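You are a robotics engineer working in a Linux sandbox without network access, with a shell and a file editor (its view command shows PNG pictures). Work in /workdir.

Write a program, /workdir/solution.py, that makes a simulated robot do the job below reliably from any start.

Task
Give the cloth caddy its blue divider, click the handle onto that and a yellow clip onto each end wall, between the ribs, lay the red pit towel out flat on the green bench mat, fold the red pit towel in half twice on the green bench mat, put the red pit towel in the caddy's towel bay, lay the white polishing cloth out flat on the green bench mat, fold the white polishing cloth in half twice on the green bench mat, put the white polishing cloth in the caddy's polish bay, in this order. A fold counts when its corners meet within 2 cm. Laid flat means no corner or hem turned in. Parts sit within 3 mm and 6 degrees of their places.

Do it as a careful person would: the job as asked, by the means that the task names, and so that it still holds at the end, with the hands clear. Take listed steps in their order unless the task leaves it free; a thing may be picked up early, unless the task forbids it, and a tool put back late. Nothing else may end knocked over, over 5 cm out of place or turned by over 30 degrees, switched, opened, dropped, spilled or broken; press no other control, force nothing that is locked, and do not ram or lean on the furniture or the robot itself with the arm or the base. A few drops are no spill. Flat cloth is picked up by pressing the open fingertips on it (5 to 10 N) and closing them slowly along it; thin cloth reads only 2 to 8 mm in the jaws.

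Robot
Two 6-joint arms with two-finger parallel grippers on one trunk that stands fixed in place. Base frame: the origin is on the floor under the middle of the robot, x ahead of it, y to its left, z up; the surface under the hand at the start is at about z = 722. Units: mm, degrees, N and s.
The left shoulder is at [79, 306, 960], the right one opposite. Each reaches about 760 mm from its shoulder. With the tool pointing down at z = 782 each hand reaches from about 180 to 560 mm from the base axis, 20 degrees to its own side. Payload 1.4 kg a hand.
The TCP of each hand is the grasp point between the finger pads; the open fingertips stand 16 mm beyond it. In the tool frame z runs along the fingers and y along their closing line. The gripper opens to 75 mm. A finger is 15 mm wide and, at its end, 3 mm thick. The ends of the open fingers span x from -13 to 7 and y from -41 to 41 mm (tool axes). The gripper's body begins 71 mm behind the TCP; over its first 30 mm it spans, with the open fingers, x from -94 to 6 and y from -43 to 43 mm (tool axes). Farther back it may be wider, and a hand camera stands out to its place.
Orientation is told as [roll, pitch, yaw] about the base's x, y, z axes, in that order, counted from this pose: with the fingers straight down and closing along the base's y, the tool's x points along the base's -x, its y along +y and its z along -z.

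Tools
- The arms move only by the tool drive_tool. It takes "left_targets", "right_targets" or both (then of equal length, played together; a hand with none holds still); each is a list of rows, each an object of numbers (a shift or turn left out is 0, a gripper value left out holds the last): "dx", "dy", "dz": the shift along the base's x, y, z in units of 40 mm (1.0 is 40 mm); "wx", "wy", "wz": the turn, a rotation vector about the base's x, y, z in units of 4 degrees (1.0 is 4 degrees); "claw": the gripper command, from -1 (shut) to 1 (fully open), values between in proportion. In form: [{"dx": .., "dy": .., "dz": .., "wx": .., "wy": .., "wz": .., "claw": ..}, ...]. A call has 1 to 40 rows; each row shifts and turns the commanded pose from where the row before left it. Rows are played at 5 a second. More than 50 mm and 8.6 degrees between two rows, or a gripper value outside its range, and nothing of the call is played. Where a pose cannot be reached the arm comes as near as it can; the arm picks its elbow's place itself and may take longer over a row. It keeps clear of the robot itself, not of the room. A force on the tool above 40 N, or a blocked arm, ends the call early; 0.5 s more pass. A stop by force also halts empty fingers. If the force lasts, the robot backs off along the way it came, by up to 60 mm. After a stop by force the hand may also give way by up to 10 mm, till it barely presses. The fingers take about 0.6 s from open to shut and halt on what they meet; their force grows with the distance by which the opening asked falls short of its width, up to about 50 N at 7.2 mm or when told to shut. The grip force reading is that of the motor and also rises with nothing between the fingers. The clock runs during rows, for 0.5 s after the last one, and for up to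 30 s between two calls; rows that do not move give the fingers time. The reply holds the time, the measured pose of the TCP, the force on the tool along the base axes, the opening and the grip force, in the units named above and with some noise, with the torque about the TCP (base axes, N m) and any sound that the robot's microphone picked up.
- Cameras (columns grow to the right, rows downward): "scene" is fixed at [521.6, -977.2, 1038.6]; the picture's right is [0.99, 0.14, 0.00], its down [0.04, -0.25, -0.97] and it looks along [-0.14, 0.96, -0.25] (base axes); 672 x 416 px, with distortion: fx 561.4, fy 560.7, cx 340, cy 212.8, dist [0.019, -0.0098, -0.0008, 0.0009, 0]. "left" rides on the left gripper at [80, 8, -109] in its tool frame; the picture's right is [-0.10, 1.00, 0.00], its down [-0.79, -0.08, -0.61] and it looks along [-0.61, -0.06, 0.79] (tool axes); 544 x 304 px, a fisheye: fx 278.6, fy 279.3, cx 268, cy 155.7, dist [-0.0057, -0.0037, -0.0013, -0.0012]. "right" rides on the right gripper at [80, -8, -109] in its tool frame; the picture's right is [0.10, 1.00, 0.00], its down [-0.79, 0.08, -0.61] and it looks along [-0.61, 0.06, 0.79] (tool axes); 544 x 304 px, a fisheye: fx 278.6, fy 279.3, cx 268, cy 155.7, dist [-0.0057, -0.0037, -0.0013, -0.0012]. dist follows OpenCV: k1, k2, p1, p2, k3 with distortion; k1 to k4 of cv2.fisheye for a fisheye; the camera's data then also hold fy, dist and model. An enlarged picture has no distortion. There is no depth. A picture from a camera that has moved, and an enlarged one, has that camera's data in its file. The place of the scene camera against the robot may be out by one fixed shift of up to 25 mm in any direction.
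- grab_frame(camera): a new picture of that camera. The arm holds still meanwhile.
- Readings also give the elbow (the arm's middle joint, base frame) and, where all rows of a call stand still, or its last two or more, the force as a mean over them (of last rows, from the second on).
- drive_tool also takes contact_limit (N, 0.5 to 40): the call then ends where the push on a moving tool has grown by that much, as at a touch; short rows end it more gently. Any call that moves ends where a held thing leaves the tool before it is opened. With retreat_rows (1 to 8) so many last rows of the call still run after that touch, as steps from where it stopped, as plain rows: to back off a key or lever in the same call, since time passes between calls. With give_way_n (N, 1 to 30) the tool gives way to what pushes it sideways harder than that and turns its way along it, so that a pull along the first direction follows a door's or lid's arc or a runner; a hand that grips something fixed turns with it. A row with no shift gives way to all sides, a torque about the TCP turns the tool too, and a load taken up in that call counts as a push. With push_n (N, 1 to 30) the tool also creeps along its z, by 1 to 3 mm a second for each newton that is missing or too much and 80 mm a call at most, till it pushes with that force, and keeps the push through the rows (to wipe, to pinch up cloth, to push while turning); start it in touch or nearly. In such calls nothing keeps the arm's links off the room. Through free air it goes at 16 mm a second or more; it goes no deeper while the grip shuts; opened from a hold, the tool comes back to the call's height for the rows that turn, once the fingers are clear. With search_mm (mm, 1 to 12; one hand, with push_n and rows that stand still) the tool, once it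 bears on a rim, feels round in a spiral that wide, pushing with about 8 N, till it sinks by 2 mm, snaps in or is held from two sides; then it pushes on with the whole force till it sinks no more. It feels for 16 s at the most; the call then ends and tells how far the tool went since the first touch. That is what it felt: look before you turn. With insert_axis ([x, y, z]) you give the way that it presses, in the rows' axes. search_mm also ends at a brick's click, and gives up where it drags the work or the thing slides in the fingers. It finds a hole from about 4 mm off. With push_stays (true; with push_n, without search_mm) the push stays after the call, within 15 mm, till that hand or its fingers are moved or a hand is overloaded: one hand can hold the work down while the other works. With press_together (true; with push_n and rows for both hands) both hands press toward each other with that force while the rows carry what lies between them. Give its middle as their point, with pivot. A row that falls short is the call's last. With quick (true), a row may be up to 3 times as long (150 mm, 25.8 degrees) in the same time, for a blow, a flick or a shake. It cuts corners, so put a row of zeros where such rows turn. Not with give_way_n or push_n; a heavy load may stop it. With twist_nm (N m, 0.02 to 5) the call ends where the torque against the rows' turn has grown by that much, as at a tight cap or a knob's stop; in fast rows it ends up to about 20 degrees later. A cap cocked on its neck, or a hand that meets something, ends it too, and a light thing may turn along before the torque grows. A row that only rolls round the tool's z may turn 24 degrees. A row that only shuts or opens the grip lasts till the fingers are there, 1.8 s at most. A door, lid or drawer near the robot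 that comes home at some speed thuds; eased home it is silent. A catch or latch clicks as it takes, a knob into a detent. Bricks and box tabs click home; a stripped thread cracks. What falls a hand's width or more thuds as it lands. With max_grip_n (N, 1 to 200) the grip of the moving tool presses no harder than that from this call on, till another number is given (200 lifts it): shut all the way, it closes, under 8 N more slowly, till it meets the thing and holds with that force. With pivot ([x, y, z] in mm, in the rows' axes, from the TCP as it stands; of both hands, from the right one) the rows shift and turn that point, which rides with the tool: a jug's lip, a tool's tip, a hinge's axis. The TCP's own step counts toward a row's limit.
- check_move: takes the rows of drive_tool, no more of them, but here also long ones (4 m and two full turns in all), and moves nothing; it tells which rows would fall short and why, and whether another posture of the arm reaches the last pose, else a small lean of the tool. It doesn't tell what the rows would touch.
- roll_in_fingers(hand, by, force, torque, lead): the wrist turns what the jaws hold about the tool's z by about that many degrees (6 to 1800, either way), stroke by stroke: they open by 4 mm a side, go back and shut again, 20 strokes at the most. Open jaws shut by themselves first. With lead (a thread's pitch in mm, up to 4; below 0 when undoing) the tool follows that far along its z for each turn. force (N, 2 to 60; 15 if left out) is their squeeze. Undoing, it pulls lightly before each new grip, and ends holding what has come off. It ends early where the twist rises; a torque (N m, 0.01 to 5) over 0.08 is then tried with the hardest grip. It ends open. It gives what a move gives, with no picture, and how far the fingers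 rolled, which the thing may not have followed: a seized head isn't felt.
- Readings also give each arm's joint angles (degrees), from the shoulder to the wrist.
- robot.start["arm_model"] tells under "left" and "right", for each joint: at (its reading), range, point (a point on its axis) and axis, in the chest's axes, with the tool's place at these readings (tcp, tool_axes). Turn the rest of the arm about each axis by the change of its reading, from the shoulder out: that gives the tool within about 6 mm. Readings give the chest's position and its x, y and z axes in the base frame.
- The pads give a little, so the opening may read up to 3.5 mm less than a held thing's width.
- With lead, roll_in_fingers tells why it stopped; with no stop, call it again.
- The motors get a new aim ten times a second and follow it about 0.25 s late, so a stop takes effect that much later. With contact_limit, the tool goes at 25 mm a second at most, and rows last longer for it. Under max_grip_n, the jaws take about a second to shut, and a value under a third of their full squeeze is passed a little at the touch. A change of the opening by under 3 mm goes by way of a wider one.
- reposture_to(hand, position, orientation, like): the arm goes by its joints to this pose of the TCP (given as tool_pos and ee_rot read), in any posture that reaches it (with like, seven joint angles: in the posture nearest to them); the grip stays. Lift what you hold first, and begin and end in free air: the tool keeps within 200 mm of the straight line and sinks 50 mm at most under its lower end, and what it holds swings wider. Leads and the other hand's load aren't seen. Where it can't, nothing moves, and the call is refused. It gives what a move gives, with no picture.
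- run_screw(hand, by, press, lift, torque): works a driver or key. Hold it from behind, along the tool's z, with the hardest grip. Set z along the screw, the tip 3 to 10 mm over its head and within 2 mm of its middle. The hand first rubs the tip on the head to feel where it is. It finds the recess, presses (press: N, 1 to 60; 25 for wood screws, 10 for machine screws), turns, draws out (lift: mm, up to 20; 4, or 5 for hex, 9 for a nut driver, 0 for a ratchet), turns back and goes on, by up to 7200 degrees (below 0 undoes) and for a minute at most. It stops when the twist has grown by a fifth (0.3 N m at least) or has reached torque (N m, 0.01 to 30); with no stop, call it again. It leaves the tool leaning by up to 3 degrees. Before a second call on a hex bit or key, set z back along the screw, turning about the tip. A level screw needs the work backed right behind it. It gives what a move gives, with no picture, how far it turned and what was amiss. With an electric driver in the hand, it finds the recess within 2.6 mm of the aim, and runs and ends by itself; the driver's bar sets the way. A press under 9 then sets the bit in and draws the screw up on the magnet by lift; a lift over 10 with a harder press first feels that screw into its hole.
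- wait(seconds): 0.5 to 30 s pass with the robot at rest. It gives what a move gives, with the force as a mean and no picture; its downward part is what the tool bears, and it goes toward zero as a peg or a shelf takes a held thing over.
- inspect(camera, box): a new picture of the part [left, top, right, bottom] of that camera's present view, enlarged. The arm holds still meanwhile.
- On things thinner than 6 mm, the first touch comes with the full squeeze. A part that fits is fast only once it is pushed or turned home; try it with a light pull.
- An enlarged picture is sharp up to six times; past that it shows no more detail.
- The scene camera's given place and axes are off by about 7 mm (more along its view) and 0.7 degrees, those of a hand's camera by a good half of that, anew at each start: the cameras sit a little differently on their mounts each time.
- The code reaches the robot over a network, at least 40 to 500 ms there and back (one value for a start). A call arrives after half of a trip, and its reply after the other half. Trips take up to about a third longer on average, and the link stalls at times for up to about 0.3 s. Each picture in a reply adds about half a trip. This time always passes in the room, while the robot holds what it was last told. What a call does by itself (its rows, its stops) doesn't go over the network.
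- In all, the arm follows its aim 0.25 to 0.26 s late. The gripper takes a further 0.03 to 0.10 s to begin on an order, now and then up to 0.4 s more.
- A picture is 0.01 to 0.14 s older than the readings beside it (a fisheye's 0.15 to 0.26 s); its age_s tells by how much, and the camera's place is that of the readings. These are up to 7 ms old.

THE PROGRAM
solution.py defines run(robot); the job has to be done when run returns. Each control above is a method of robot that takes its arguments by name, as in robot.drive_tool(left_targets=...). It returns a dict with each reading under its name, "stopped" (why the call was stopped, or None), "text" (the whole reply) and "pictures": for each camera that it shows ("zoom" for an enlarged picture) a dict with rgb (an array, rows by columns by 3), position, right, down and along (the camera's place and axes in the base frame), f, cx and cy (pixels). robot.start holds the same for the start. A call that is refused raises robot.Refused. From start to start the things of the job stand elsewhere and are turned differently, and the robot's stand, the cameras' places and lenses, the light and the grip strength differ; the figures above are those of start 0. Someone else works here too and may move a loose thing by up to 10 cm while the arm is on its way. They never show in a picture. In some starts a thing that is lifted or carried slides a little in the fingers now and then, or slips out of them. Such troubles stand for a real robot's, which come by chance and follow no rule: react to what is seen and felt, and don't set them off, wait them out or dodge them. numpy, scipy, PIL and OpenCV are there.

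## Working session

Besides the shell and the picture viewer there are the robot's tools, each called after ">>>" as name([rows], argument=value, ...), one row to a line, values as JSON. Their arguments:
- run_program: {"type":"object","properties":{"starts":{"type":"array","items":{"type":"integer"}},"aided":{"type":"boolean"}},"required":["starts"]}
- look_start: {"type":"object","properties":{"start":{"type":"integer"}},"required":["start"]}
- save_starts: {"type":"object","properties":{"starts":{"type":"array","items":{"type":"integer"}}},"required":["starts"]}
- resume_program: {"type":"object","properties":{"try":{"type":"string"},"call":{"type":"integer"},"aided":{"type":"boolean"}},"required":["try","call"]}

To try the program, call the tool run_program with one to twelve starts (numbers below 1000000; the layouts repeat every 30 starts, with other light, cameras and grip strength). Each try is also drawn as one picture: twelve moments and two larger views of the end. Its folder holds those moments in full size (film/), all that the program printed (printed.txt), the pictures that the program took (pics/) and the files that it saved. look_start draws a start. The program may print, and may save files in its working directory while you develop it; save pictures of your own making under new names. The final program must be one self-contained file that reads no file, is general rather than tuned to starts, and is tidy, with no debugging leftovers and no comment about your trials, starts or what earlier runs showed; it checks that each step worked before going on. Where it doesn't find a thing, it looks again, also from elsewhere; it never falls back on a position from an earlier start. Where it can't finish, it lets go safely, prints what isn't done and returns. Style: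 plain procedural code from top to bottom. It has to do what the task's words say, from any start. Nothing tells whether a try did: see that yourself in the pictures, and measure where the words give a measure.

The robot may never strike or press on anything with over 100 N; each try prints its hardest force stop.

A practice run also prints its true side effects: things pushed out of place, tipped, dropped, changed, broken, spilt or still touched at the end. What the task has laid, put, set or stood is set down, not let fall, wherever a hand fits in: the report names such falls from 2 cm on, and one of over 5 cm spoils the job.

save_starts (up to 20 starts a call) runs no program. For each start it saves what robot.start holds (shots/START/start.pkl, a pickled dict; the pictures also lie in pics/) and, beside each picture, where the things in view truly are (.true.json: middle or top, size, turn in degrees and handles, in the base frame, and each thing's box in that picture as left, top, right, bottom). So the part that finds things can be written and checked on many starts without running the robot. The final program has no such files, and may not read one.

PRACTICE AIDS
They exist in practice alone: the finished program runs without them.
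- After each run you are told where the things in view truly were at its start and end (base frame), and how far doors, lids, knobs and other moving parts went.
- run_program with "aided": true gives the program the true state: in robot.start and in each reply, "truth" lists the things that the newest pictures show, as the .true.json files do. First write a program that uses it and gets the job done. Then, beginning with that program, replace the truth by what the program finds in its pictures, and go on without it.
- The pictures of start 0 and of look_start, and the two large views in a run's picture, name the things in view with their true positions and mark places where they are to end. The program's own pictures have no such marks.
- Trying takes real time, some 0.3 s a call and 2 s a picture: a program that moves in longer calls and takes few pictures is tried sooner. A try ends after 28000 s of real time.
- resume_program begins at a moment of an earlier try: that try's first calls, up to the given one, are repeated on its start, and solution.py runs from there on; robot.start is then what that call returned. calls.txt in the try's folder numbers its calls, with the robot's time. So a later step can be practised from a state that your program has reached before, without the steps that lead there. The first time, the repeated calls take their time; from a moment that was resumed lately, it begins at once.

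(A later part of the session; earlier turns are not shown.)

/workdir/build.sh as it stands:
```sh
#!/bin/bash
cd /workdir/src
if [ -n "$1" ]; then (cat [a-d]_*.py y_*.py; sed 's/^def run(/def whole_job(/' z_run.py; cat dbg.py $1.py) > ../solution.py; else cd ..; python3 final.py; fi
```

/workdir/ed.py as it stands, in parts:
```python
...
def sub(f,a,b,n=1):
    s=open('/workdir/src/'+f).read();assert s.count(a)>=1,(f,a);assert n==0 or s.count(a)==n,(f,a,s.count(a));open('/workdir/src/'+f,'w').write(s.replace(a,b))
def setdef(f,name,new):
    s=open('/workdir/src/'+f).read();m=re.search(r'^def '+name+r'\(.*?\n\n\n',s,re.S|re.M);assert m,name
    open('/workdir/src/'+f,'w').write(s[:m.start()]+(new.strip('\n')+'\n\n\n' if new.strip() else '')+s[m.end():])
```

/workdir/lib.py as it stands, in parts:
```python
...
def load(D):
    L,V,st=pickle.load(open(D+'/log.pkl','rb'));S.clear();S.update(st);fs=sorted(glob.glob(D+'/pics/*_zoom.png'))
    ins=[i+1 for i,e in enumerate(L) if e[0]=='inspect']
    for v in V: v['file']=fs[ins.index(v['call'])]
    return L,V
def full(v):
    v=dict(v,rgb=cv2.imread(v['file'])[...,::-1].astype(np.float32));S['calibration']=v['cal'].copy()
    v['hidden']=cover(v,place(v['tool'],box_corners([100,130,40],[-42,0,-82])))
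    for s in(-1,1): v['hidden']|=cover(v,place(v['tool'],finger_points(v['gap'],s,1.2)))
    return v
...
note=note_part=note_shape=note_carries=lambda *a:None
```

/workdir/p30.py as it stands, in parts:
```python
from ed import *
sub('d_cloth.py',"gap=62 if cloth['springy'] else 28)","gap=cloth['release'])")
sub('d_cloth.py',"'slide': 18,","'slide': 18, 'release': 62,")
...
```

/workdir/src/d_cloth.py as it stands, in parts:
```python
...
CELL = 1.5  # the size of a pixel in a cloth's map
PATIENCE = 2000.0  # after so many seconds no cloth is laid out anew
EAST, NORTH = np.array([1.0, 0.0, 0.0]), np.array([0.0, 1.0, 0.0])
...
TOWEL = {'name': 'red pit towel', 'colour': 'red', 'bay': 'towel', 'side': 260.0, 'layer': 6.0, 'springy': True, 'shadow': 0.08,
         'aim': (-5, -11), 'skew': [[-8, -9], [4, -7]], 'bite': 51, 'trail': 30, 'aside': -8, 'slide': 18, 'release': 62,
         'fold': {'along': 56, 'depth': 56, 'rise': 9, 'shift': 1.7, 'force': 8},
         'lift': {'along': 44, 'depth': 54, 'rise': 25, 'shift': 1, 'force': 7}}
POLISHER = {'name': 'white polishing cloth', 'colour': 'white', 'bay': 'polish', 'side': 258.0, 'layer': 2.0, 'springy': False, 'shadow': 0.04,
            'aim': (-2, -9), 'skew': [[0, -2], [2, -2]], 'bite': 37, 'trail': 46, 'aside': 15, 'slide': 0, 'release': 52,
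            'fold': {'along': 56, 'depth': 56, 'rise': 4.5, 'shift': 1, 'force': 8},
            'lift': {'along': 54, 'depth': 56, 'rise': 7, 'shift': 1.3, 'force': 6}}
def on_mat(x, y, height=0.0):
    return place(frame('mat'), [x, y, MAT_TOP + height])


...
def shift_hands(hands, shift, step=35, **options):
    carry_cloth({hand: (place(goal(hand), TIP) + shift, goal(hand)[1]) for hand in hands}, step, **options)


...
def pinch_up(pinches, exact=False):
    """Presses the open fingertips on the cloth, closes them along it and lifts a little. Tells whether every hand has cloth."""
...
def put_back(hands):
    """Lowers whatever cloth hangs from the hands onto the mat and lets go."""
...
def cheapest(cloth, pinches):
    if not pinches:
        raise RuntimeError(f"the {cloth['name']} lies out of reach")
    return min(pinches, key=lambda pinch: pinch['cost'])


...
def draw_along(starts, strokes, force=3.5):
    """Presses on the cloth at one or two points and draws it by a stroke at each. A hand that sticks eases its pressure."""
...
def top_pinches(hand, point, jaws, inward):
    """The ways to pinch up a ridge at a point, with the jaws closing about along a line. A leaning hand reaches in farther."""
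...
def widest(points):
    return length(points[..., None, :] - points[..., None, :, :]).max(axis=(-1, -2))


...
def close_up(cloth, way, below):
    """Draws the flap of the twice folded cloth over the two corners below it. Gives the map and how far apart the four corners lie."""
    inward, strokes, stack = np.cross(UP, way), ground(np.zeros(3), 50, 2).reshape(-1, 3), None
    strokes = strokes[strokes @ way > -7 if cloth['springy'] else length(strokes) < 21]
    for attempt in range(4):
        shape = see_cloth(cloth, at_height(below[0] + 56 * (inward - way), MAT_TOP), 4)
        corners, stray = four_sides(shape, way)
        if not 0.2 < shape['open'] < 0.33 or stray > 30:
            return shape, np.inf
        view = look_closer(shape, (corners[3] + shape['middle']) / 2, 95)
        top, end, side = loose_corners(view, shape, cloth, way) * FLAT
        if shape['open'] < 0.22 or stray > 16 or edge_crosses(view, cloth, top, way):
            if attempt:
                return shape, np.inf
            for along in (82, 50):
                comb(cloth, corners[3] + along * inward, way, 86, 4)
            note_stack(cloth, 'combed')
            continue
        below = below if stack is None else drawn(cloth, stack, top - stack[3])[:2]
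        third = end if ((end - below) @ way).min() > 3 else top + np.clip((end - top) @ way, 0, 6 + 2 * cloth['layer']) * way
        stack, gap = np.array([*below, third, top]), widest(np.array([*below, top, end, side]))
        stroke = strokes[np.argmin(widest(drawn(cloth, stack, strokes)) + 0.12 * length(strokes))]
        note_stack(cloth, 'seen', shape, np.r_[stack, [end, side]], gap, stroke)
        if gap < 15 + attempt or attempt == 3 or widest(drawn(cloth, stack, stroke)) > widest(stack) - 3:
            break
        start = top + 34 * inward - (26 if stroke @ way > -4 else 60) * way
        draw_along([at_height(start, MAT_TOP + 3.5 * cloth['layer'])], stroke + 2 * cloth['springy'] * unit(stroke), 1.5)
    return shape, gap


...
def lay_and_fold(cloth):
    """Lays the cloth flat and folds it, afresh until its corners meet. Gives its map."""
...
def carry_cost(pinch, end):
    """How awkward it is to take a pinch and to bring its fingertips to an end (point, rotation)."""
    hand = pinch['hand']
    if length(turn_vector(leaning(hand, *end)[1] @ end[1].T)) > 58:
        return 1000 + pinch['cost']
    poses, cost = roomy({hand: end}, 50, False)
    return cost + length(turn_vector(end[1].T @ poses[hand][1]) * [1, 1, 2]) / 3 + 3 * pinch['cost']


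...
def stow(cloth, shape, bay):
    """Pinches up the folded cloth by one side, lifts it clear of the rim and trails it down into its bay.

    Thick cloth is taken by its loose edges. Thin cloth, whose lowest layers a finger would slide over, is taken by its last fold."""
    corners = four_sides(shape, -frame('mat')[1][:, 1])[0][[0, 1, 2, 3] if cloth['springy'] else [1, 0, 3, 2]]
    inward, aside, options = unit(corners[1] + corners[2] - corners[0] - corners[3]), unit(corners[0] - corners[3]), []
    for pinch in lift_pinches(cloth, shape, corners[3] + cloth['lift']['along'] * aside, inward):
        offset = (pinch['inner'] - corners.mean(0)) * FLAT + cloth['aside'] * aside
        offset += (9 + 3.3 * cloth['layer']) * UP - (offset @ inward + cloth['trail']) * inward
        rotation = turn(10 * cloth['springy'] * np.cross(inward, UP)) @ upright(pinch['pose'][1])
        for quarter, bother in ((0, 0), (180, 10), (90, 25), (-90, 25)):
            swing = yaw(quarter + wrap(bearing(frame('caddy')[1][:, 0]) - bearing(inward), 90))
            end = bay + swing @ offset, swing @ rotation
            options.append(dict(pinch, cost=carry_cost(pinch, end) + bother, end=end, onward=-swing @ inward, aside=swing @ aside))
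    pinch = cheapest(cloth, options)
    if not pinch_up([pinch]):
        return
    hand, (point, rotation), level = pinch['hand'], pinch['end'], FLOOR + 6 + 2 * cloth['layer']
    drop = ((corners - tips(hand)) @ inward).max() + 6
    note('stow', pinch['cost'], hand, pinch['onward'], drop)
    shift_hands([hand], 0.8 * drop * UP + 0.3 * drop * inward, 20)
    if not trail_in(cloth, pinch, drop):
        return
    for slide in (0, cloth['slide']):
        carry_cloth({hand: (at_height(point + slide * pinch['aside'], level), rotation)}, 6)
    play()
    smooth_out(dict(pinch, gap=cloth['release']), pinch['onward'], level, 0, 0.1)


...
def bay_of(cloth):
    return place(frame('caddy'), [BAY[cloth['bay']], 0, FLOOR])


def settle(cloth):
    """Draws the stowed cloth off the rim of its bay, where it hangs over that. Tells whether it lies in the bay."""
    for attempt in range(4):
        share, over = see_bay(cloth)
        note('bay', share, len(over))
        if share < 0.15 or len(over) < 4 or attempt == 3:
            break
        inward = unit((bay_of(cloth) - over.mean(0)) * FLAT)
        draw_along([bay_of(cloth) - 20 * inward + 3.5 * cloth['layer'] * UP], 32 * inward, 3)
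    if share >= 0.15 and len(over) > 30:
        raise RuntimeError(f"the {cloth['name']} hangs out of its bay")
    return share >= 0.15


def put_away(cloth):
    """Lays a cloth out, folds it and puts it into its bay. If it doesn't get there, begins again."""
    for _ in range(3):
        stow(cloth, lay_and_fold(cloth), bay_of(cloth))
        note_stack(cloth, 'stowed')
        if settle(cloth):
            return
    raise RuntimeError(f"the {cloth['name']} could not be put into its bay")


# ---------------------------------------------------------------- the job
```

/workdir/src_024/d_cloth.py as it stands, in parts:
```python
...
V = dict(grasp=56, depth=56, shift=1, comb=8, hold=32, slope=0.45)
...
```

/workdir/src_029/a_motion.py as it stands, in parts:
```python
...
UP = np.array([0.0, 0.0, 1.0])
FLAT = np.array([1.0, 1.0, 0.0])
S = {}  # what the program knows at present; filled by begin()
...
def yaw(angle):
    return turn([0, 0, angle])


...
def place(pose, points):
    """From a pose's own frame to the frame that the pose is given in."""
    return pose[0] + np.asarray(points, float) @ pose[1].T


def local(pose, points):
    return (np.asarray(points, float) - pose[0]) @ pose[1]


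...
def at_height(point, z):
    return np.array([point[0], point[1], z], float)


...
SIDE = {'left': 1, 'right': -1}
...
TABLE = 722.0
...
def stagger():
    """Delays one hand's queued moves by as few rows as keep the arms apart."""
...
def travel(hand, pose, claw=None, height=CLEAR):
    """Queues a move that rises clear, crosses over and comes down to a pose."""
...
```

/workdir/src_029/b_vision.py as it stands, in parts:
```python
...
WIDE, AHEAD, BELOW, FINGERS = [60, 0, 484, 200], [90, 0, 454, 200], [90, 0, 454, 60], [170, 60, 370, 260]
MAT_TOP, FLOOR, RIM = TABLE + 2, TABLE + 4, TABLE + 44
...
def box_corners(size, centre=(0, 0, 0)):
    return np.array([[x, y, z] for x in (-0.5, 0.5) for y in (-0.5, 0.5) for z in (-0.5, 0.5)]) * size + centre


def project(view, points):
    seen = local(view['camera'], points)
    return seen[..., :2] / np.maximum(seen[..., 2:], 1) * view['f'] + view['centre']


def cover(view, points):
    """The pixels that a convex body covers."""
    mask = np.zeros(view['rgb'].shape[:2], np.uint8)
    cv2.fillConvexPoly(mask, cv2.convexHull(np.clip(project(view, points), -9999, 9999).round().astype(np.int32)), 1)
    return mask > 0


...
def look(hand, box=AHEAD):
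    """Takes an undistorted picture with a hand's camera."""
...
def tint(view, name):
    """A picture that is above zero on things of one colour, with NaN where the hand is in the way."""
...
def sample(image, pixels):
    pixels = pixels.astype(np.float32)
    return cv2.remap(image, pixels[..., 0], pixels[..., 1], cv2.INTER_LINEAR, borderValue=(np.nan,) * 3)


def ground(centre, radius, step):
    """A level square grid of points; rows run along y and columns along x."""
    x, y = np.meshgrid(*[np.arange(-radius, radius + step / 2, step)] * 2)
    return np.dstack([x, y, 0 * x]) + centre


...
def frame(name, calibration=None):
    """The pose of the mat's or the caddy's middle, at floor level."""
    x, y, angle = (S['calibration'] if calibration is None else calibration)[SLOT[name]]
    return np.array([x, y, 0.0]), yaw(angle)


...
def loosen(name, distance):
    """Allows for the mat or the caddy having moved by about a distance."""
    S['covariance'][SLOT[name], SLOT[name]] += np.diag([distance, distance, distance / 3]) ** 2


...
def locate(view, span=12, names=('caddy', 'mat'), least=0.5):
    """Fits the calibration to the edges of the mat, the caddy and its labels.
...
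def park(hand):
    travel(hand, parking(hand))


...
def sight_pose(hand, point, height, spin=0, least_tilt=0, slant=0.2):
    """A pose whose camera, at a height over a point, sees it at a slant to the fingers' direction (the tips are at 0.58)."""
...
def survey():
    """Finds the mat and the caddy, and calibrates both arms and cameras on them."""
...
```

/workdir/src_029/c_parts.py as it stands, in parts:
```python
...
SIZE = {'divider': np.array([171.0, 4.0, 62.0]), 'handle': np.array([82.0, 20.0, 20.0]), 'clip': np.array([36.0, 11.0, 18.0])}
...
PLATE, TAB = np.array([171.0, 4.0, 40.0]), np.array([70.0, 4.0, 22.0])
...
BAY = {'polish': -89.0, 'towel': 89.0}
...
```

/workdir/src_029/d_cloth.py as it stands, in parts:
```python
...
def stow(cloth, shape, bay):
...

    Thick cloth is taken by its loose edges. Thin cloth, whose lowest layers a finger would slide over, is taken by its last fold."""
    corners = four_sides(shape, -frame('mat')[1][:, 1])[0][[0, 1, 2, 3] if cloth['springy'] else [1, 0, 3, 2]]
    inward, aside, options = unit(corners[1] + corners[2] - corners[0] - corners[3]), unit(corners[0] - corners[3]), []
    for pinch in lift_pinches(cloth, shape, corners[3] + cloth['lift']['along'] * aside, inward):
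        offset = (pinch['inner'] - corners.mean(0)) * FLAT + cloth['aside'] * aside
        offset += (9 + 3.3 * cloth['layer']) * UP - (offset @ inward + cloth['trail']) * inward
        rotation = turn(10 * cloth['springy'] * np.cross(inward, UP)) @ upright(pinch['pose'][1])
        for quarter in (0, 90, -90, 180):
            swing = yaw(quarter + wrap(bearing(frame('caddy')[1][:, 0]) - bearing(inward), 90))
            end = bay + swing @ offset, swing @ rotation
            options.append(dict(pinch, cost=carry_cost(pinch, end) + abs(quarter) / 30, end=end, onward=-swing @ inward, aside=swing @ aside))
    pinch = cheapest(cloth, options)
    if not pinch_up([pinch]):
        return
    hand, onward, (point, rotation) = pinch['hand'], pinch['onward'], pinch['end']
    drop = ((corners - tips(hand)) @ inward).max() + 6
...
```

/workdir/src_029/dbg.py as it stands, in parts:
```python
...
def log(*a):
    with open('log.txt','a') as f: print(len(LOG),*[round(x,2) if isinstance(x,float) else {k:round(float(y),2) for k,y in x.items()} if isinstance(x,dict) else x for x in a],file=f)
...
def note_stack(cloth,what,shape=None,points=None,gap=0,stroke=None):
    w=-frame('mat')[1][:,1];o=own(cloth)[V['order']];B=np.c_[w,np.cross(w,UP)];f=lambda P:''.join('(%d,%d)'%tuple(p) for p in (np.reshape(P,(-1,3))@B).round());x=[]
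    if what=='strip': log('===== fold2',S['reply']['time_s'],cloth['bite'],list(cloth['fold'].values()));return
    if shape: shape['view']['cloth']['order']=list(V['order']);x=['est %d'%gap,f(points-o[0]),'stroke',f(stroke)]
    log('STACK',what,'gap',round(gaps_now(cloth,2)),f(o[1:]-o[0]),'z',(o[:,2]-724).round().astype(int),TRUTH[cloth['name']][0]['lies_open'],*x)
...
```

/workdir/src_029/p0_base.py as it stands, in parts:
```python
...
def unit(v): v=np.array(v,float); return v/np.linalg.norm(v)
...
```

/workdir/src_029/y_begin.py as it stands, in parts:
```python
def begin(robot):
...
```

```bash
cd /workdir; grep -n "^def box_corners" -A4 src/*.py; grep -n "^def cover" -A10 src/*.py; grep -n "^def ground" -A5 src/*.py; python3 - <<'E'
from ed import *
f='d_cloth.py'
sub(f,"for quarter, bother in ((0, 0), (180, 10), (90, 25), (-90, 25)):","for quarter in (0, 90, -90, 180):")
sub(f,"carry_cost(pinch, end) + bother,","carry_cost(pinch, end) + abs(quarter) / 18,")
sub(f,"/ 3 + 3 * pinch['cost']","/ 3 + 9 * pinch['cost']")
sub(f,"if gap < 15 + attempt or attempt == 3","if gap < 17 + attempt / 2 or attempt == 3")
setdef(f,'see_bay','''def cloth_in_bay(cloth, view):
    """The points around the cloth's bay that the cloth covers, 2 mm apart, and the points of the bay's rim that it hangs over."""
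    bay, axes = bay_of(cloth), frame('caddy')[1]
    shows = tint(view, cloth['colour']) > 0
    if cloth['colour'] == 'white':  # it is warmer and brighter than the caddy, unless it is overexposed
        rgb = cv2.blur(view['rgb'], (5, 5))
        looks = np.dstack([(rgb[..., 0] - rgb[..., 2]) / (rgb.mean(2) + 10), rgb.mean(2)])
        caddy = looks[shows & cover(view, place(frame('caddy'), box_corners([170, 178, 44], [-BAY[cloth['bay']], 0, TABLE + 22])))]
        shows &= (looks > np.median(caddy, 0) * [1, 1.1] + [0.05, 0]).all(2) | (rgb.min(2) > 248)
    patches = cv2.connectedComponents(cv2.morphologyEx(np.uint8(shows), cv2.MORPH_OPEN, np.ones((9, 9))))[1]
    sizes = np.bincount(patches[cover(view, place(frame('caddy'), box_corners([150, 150, 2], [BAY[cloth['bay']], 0, FLOOR])))], minlength=2)[1:]
    shows = np.float32((patches == 1 + sizes.argmax()) & sizes.any())
    points, rim = bay + 3 * cloth['layer'] * UP + ground(np.zeros(3), 120, 2), ground(np.zeros(3), 92, 4)
    rim = bay + (RIM - FLOOR) * UP + rim[np.abs(rim).max(2) > 90] @ axes.T
    return points[sample(shows, project(view, points)) > 0.5], rim[sample(shows, project(view, rim[None]))[0] > 0.5]


def see_bay(cloth):
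    """Looks into the cloth's bay. Gives the cloth's middle, or None if it isn't there, whether it is still square, and where it is on the rim."""
    park('right')
    travel('left', sight_pose('left', bay_of(cloth), 290, slant=0.1), 75)
    stagger()
    view = look('left', BELOW)
    loosen('caddy', 3)
    locate(view, 20, least=0.35)
    points, over = cloth_in_bay(cloth, view)
    if len(points) < 900:
        return None, False, over
    hull = cv2.convexHull(np.float32(points[:, :2]))
    short, long = sorted(cv2.minAreaRect(hull)[1])
    note('bay', short, long, cv2.contourArea(hull) / short / long, len(over))
    return points.mean(0), short > 100 and long < 160 + 3 * cloth['layer'] and cv2.contourArea(hull) > 0.75 * short * long, over
''')
setdef(f,'settle','''def settle(cloth):
    """Draws the stowed cloth off the rim of its bay, where it hangs over that. Tells whether it lies folded in the bay."""
    for attempt in range(4):
        _, square, over = see_bay(cloth)
        if not square or len(over) < 4 + attempt or attempt == 3:
            break
        inward = unit((bay_of(cloth) - over.mean(0)) * FLAT)
        draw_along([bay_of(cloth) - 20 * inward + 3.5 * cloth['layer'] * UP], 32 * inward, 3)
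    return square and len(over) < 12


def take_out(cloth):
    """Brings cloth that has come undone in its bay back to the mat."""
    for _ in range(2):
        middle = see_bay(cloth)[0]
        if middle is None:
            return
        middle = at_height(bay_of(cloth) + np.clip(middle - bay_of(cloth), -15, 15), middle[2])
        pinch = cheapest(cloth, [pinch for hand in SIDE for jaws in (EAST, NORTH) for pinch in top_pinches(hand, middle, jaws, np.zeros(3))])
        if pinch_up([pinch]):
            shift_hands([pinch['hand']], cloth['side'] * UP, 20)
            put_back([pinch['hand']])
            return
''')
setdef(f,'put_away','''def put_away(cloth):
    """Lays a cloth out, folds it and puts it into its bay. If it doesn't get there folded, begins again."""
    for attempt in range(3):
        if attempt:
            take_out(cloth)
        stow(cloth, lay_and_fold(cloth), bay_of(cloth))
        note_stack(cloth, 'stowed')
        if settle(cloth):
            return
        if S['reply']['time_s'] > PATIENCE:
            break
    raise RuntimeError(f"the {cloth['name']} does not lie folded in its bay")
''')
E
cat > u23.py <<'E'
from lib import *
for d in sorted(sum([glob.glob(f'runs/{b}_start*') for b in('025','026','027','028','029','030')],[])):
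    try: L,Vs=load(d)
    except Exception as e: continue
    for v in Vs:
        if 'bay' in v:
            o=v['bay'][2];gap=widest(o*FLAT);view=full(v);rim=v['bay'][1];bay=at_height(rim.mean(0),FLOOR)
            x=local(frame('caddy'),bay)[0]
            red=np.nanmean(sample(np.float32(tint(view,'red')>0),project(view,bay+ground(np.zeros(3),60,4))))>.2
            cloth=dict(TOWEL if red else POLISHER,bay='towel' if x>0 else 'polish')
            p,over=cloth_in_bay(cloth,view)
            if len(p)<900: print(d[5:],v['call'],cloth['colour'],round(gap),'ABSENT');continue
            hull = cv2.convexHull(np.float32(p[:, :2]));a,b=sorted(cv2.minAreaRect(hull)[1]);f=cv2.contourArea(hull)/a/b
            ok=a>100 and b<160+3*cloth['layer'] and f>.75
            if not ok or len(over) or d[-3:]=='230': print(d[5:],v['call'],cloth['colour'],round(gap),round(a),round(b),round(f,2),len(over),ok)
E
python3 u23.py
cat > src/e21.py <<'E'


LIMIT=1330
def main(robot):
    global see_bay
    begin(robot);survey();V.update(draw=lambda *a:0)
    S['holder']=((on_mat(190,75,30),np.eye(3)),np.array([30.,180,64]))
    S['squeeze']=22
    S['fitted']=[((np.array([0,0,746.]),yaw(90)),PLATE),((np.array([0,0,777.]),yaw(90)),TAB),((np.array([0,0,788.]),yaw(90)),SIZE['handle'])]+[((np.array([x,0,761.]),yaw(90)),SIZE['clip']) for x in(-177.5,177.5)]
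    sb=see_bay
    def see_bay(c): log('BAY',sb(c)[:2]);return bay_of(c)+[5,-20,3*c['layer']],False,[]
    for cloth in(TOWEL,POLISHER):
        S['cloth']=cloth;log('SETTLE',settle(cloth));take_out(cloth);log('OUT')
E
./build.sh e21; ./mk.sh 240 151 265 209; for s in 240 151 265 209; do grep -E "BAY|SETTLE|OUT|shut|Error" /tmp/mock_start$s/log.txt | cut -c1-100; done
```

```text
src/b_vision.py:18:def box_corners(size, centre=(0, 0, 0)):
src/b_vision.py-19-    return np.array([[x, y, z] for x in (-0.5, 0.5) for y in (-0.5, 0.5) for z in (-0.5, 0.5)]) * size + centre
src/b_vision.py-20-
src/b_vision.py-21-
src/b_vision.py-22-def project(view, points):
src/b_vision.py:27:def cover(view, points):
src/b_vision.py-28-    """The pixels that a convex body covers."""
src/b_vision.py-29-    mask = np.zeros(view['rgb'].shape[:2], np.uint8)
src/b_vision.py-30-    cv2.fillConvexPoly(mask, cv2.convexHull(np.clip(project(view, points), -9999, 9999).round().astype(np.int32)), 1)
src/b_vision.py-31-    return mask > 0
src/b_vision.py-32-
src/b_vision.py-33-
src/b_vision.py-34-def camera_mount(hand, errors):
src/b_vision.py-35-    return S['mount'][hand][0] + errors[6:9], turn(errors[9:12]) @ S['mount'][hand][1]
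src/b_vision.py-36-
src/b_vision.py-37-
src/b_vision.py:112:def ground(centre, radius, step):
src/b_vision.py-113-    """A level square grid of points; rows run along y and columns along x."""
src/b_vision.py-114-    x, y = np.meshgrid(*[np.arange(-radius, radius + step / 2, step)] * 2)
src/b_vision.py-115-    return np.dstack([x, y, 0 * x]) + centre
src/b_vision.py-116-
src/b_vision.py-117-
025_start150 519 white 88 103 148 0.64 0 False
025_start205 614 red 12 163 173 0.82 4 True
025_start205 621 red 13 135 141 0.91 17 True
025_start269 426 red 28 89 150 0.84 0 False
026_start156 333 white 140 166 178 0.78 21 False
026_start156 339 white 143 170 180 0.8 17 False
026_start156 345 white 144 178 179 0.73 12 False
026_start156 351 white 157 168 194 0.74 11 False
026_start164 415 white 66 166 180 0.73 39 False
026_start164 421 white 92 176 192 0.74 41 False
026_start164 427 white 87 163 184 0.79 18 False
026_start164 433 white 66 141 181 0.81 3 False
026_start175 588 red 74 146 167 0.81 15 True
026_start175 595 red 89 153 173 0.76 1 True
027_start165 182 white 44 93 156 0.9 0 False
028_start257 345 red 23 142 148 0.95 3 True
028_start294 303 red 22 138 154 0.95 2 True
030_start230 170 white 31 116 136 0.93 0 True
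030_start230 176 white 41 124 126 0.9 0 True
030_start240 128 white 174 148 224 0.74 35 False
030_start240 134 white 170 161 220 0.72 36 False
030_start240 140 white 169 138 216 0.78 27 False
030_start240 146 white 171 170 203 0.73 22 False
240 calls 32 sim s 58 lowest 706 cpu 3.1 [] {}
  File "/workdir/solution.py", line 2733, in note_pinch
    if what=='shut': S['pinched']+=[(p['inner'],p['outer']) for p in ps]
KeyError: 'pinched'
265 calls 32 sim s 60 lowest 704 cpu 2.2 [] {}
  File "/workdir/solution.py", line 2733, in note_pinch
    if what=='shut': S['pinched']+=[(p['inner'],p['outer']) for p in ps]
KeyError: 'pinched'
151 calls 32 sim s 59 lowest 712 cpu 3.2 [] {}
  File "/workdir/solution.py", line 2733, in note_pinch
    if what=='shut': S['pinched']+=[(p['inner'],p['outer']) for p in ps]
KeyError: 'pinched'
209 calls 32 sim s 59 lowest 696 cpu 2.2 [] {}
  File "/workdir/solution.py", line 2733, in note_pinch
    if what=='shut': S['pinched']+=[(p['inner'],p['outer']) for p in ps]
KeyError: 'pinched'
28 BAY (None, False)
28 SETTLE False
30 BAY (None, False)
    S['cloth']=cloth;log('SETTLE',settle(cloth));take_out(cloth);log('OUT')
    note_pinch('shut', todo)
    if what=='shut': S['pinched']+=[(p['inner'],p['outer']) for p in ps]
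KeyError: 'pinched'
28 BAY (None, False)
28 SETTLE False
30 BAY (None, False)
    S['cloth']=cloth;log('SETTLE',settle(cloth));take_out(cloth);log('OUT')
    note_pinch('shut', todo)
    if what=='shut': S['pinched']+=[(p['inner'],p['outer']) for p in ps]
KeyError: 'pinched'
28 BAY (None, False)
28 SETTLE False
30 BAY (None, False)
    S['cloth']=cloth;log('SETTLE',settle(cloth));take_out(cloth);log('OUT')
    note_pinch('shut', todo)
    if what=='shut': S['pinched']+=[(p['inner'],p['outer']) for p in ps]
KeyError: 'pinched'
28 BAY (None, False)
28 SETTLE False
30 BAY (None, False)
    S['cloth']=cloth;log('SETTLE',settle(cloth));take_out(cloth);log('OUT')
    note_pinch('shut', todo)
    if what=='shut': S['pinched']+=[(p['inner'],p['outer']) for p in ps]
KeyError: 'pinched'
```

```bash
cd /workdir; python3 - <<'E'
from ed import *
f='d_cloth.py'
sub(f,"""    for attempt in range(4):
        _, square, over = see_bay(cloth)
        if not square or len(over) < 4 + attempt or attempt == 3:""","""    for attempt in range(3):
        _, square, over = see_bay(cloth)
        if not square or len(over) < 12 or attempt == 2:""")
sub(f,"PATIENCE = 2000.0","PATIENCE = 1400.0")
sub('e21.py',"    sb=see_bay","    sb=see_bay;S['pinched']=[]")
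E
./build.sh e21; ./mk.sh 240 151 265 209; for s in 240 151 265 209; do grep -E "OUT|shut|Error" /tmp/mock_start$s/log.txt | cut -c1-100; done
./build.sh; cat > lint.py <<'E'
import ast,symtable,builtins,re
s=open('solution.py').read();t=symtable.symtable(s,'s','exec');tree=ast.parse(s)
G={x.get_name() for x in t.get_symbols() if x.is_assigned() or x.is_imported() or x.is_namespace()}
used=set()
def walk(t):
    for x in t.get_symbols():
        if x.is_referenced() and (x.is_global() or t.get_type()=='module'): used.add(x.get_name())
    for c in t.get_children(): walk(c)
walk(t)
print('undefined',used-G-set(dir(builtins)));print('unused',G-used)
for f in tree.body:
    if isinstance(f,ast.FunctionDef):
        st={n.id for n in ast.walk(f) if isinstance(n,ast.Name) and isinstance(n.ctx,ast.Store)}|{a.arg for a in f.args.args}
        ld={n.id for n in ast.walk(f) if isinstance(n,ast.Name) and isinstance(n.ctx,ast.Load)}
        if st-ld-{'_'}: print(f.name,'unused',st-ld-{'_'})
names=[f.name for f in tree.body if isinstance(f,ast.FunctionDef)];print('dups',{n for n in names if names.count(n)>1})
keys=re.findall(r"S\['(\w+)'\]",s);print('S once',[k for k in set(keys) if keys.count(k)==1])
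print('max line',max(map(len,s.split('\n'))),'triple blank',len(re.findall(r'\n{4,}',s)))
E
python3 lint.py; grep -n "^# ---" solution.py; grep -n "print(" solution.py; tail -62 solution.py | head -16; time ./mk.sh 240 151
```

```text
240 calls 66 sim s 136 lowest 692 cpu 5.2 [] {}
265 calls 66 sim s 142 lowest 689 cpu 5.5 [] {}
151 calls 66 sim s 138 lowest 700 cpu 5.4 [] {}
209 calls 66 sim s 136 lowest 684 cpu 5.4 [] {}
32 shut left open 0.0 tilt 22 dir 90 off [ 38.1  18.8 -18.9] Fz 0.4 0.0
35 shut left open 0.0 tilt 22 dir 90 off [ 42.6  27.0 -31.4] Fz 0.4 0.0
41 shut left open 0.0 tilt 22 dir 90 off [ 37.5  18.1 -18.8] Fz 0.4 0.0
44 shut left open 0.0 tilt 22 dir 90 off [ 42.8  26.5 -31.8] Fz 0.4 0.0
46 OUT
52 shut left open 0.0 tilt 0 dir 0 off [ 20.0   1.6 -10.1] Fz 0.4 0.0
55 shut left open 0.0 tilt 0 dir 0 off [ 21.3   7.3 -16.0] Fz 0.4 0.0
61 shut left open 0.0 tilt 0 dir 0 off [23.0  4.4 -9.5] Fz 0.4 0.0
64 shut left open 0.0 tilt 0 dir 0 off [ 16.7   2.8 -16.5] Fz 0.4 0.0
66 OUT
32 shut left open 0.0 tilt 12 dir 0 off [ 15.3   5.5 -12.2] Fz -0.8 0.0
35 shut left open 0.0 tilt 12 dir 0 off [  9.7  12.4 -24.1] Fz -0.8 0.0
41 shut left open 0.0 tilt 12 dir 0 off [ 15.7   4.8 -12.5] Fz -0.8 0.0
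44 shut left open 0.0 tilt 12 dir 0 off [ 10.6  11.6 -23.5] Fz -0.8 0.0
46 OUT
52 shut left open 0.0 tilt 0 dir 0 off [25.6  4.5 -8.7] Fz -0.8 0.0
55 shut left open 0.0 tilt 0 dir 0 off [ 21.0   2.9 -14.8] Fz -0.8 0.0
61 shut left open 0.0 tilt 0 dir 0 off [25.5  5.1 -8.4] Fz -0.8 0.0
64 shut left open 0.0 tilt 0 dir 0 off [ 19.3   3.7 -14.9] Fz -0.8 0.0
66 OUT
32 shut right open 0.0 tilt 30 dir 90 off [ 14.2  16.6 -22.2] Fz 0.9 0.0
35 shut right open 0.0 tilt 30 dir 90 off [ 10.3  27.0 -35.5] Fz 0.9 0.0
41 shut right open 0.0 tilt 30 dir 90 off [ 14.1  17.2 -22.4] Fz 0.9 0.0
44 shut right open 0.0 tilt 30 dir 90 off [ 11.3  28.2 -36.9] Fz 0.9 0.0
46 OUT
52 shut left open 0.0 tilt 0 dir 0 off [ 23.4   5.7 -15.4] Fz 0.3 0.0
55 shut left open 0.0 tilt 0 dir 0 off [ 17.1   5.7 -23.8] Fz 0.3 0.0
61 shut left open 0.0 tilt 0 dir 0 off [ 23.4   6.1 -15.0] Fz 0.3 0.0
64 shut left open 0.0 tilt 0 dir 0 off [ 18.3   5.3 -24.1] Fz 0.3 0.0
66 OUT
32 shut left open 0.0 tilt 36 dir 90 off [ 39.3  19.2 -27.6] Fz 0.5 0.0
35 shut left open 0.0 tilt 36 dir 90 off [ 46.2  28.0 -39.1] Fz 0.5 0.0
41 shut left open 0.0 tilt 36 dir 90 off [ 40.1  19.4 -29.3] Fz 0.5 0.0
44 shut left open 0.0 tilt 36 dir 90 off [ 47.3  28.1 -38.7] Fz 0.5 0.0
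46 OUT
52 shut left open 0.0 tilt 0 dir 0 off [ 23.0   4.9 -13.8] Fz 0.5 0.0
55 shut left open 0.0 tilt 0 dir 0 off [ 15.1   5.4 -24.7] Fz 0.5 0.0
61 shut left open 0.0 tilt 0 dir 0 off [ 22.0   5.4 -13.6] Fz 0.5 0.0
64 shut left open 0.0 tilt 0 dir 0 off [ 15.7   4.8 -22.8] Fz 0.5 0.0
66 OUT
undefined set()
unused {'run'}
draw_along unused {'attempt'}
nearly_flat unused {'corners'}
lay_flat unused {'attempt'}
dups set()
S once []
max line 163 triple blank 0
12:# ---------------------------------------------------------------- geometry
82:# ---------------------------------------------------------------- the arms
266:# ---------------------------------------------------------------- moving
471:# ---------------------------------------------------------------- pictures
668:# ---------------------------------------------------------------- the mat, the caddy and the arms' errors
895:# ---------------------------------------------------------------- finding the parts
1023:# ---------------------------------------------------------------- choosing a grip
1116:# ---------------------------------------------------------------- fitting the parts
1478:# ---------------------------------------------------------------- seeing cloth
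1713:# ---------------------------------------------------------------- holding cloth
1933:# ---------------------------------------------------------------- laying cloth out flat
2249:# ---------------------------------------------------------------- folding and stowing
2566:# ---------------------------------------------------------------- the job
2416:            print(f"The {cloth['name']} is folded; its corners measure {gap:.0f} mm apart, give or take 5.")
2612:        print('The caddy is assembled and both cloths are in their bays.')
2614:        print(f"Stopped: {trouble}. Not done: {', '.join(undone)}.")
    """Lays a cloth out, folds it and puts it into its bay. If it doesn't get there folded, begins again."""
    for attempt in range(3):
        if attempt:
            take_out(cloth)
        stow(cloth, lay_and_fold(cloth), bay_of(cloth))
        if settle(cloth):
            return
        if S['reply']['time_s'] > PATIENCE:
            break
    raise RuntimeError(f"the {cloth['name']} does not lie folded in its bay")


# ---------------------------------------------------------------- the job

def begin(robot):
    S.clear()
Stopped: the divider does not go into its place. Not done: fit the divider, fit the handle, fit the near clip, fit the far clip, lay out, fold and stow the red pit towel, lay out, fold and stow the white polishing cloth.
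240 calls 115 sim s 172 lowest 771 cpu 6.7 [] {}
grep: log.txt: No such file or directory
Stopped: the divider does not go into its place. Not done: fit the divider, fit the handle, fit the near clip, fit the far clip, lay out, fold and stow the red pit towel, lay out, fold and stow the white polishing cloth.
151 calls 116 sim s 173 lowest 770 cpu 6.8 [] {}
grep: log.txt: No such file or directory
real	0m7.600s
user	0m13.978s
sys	0m0.224s
```

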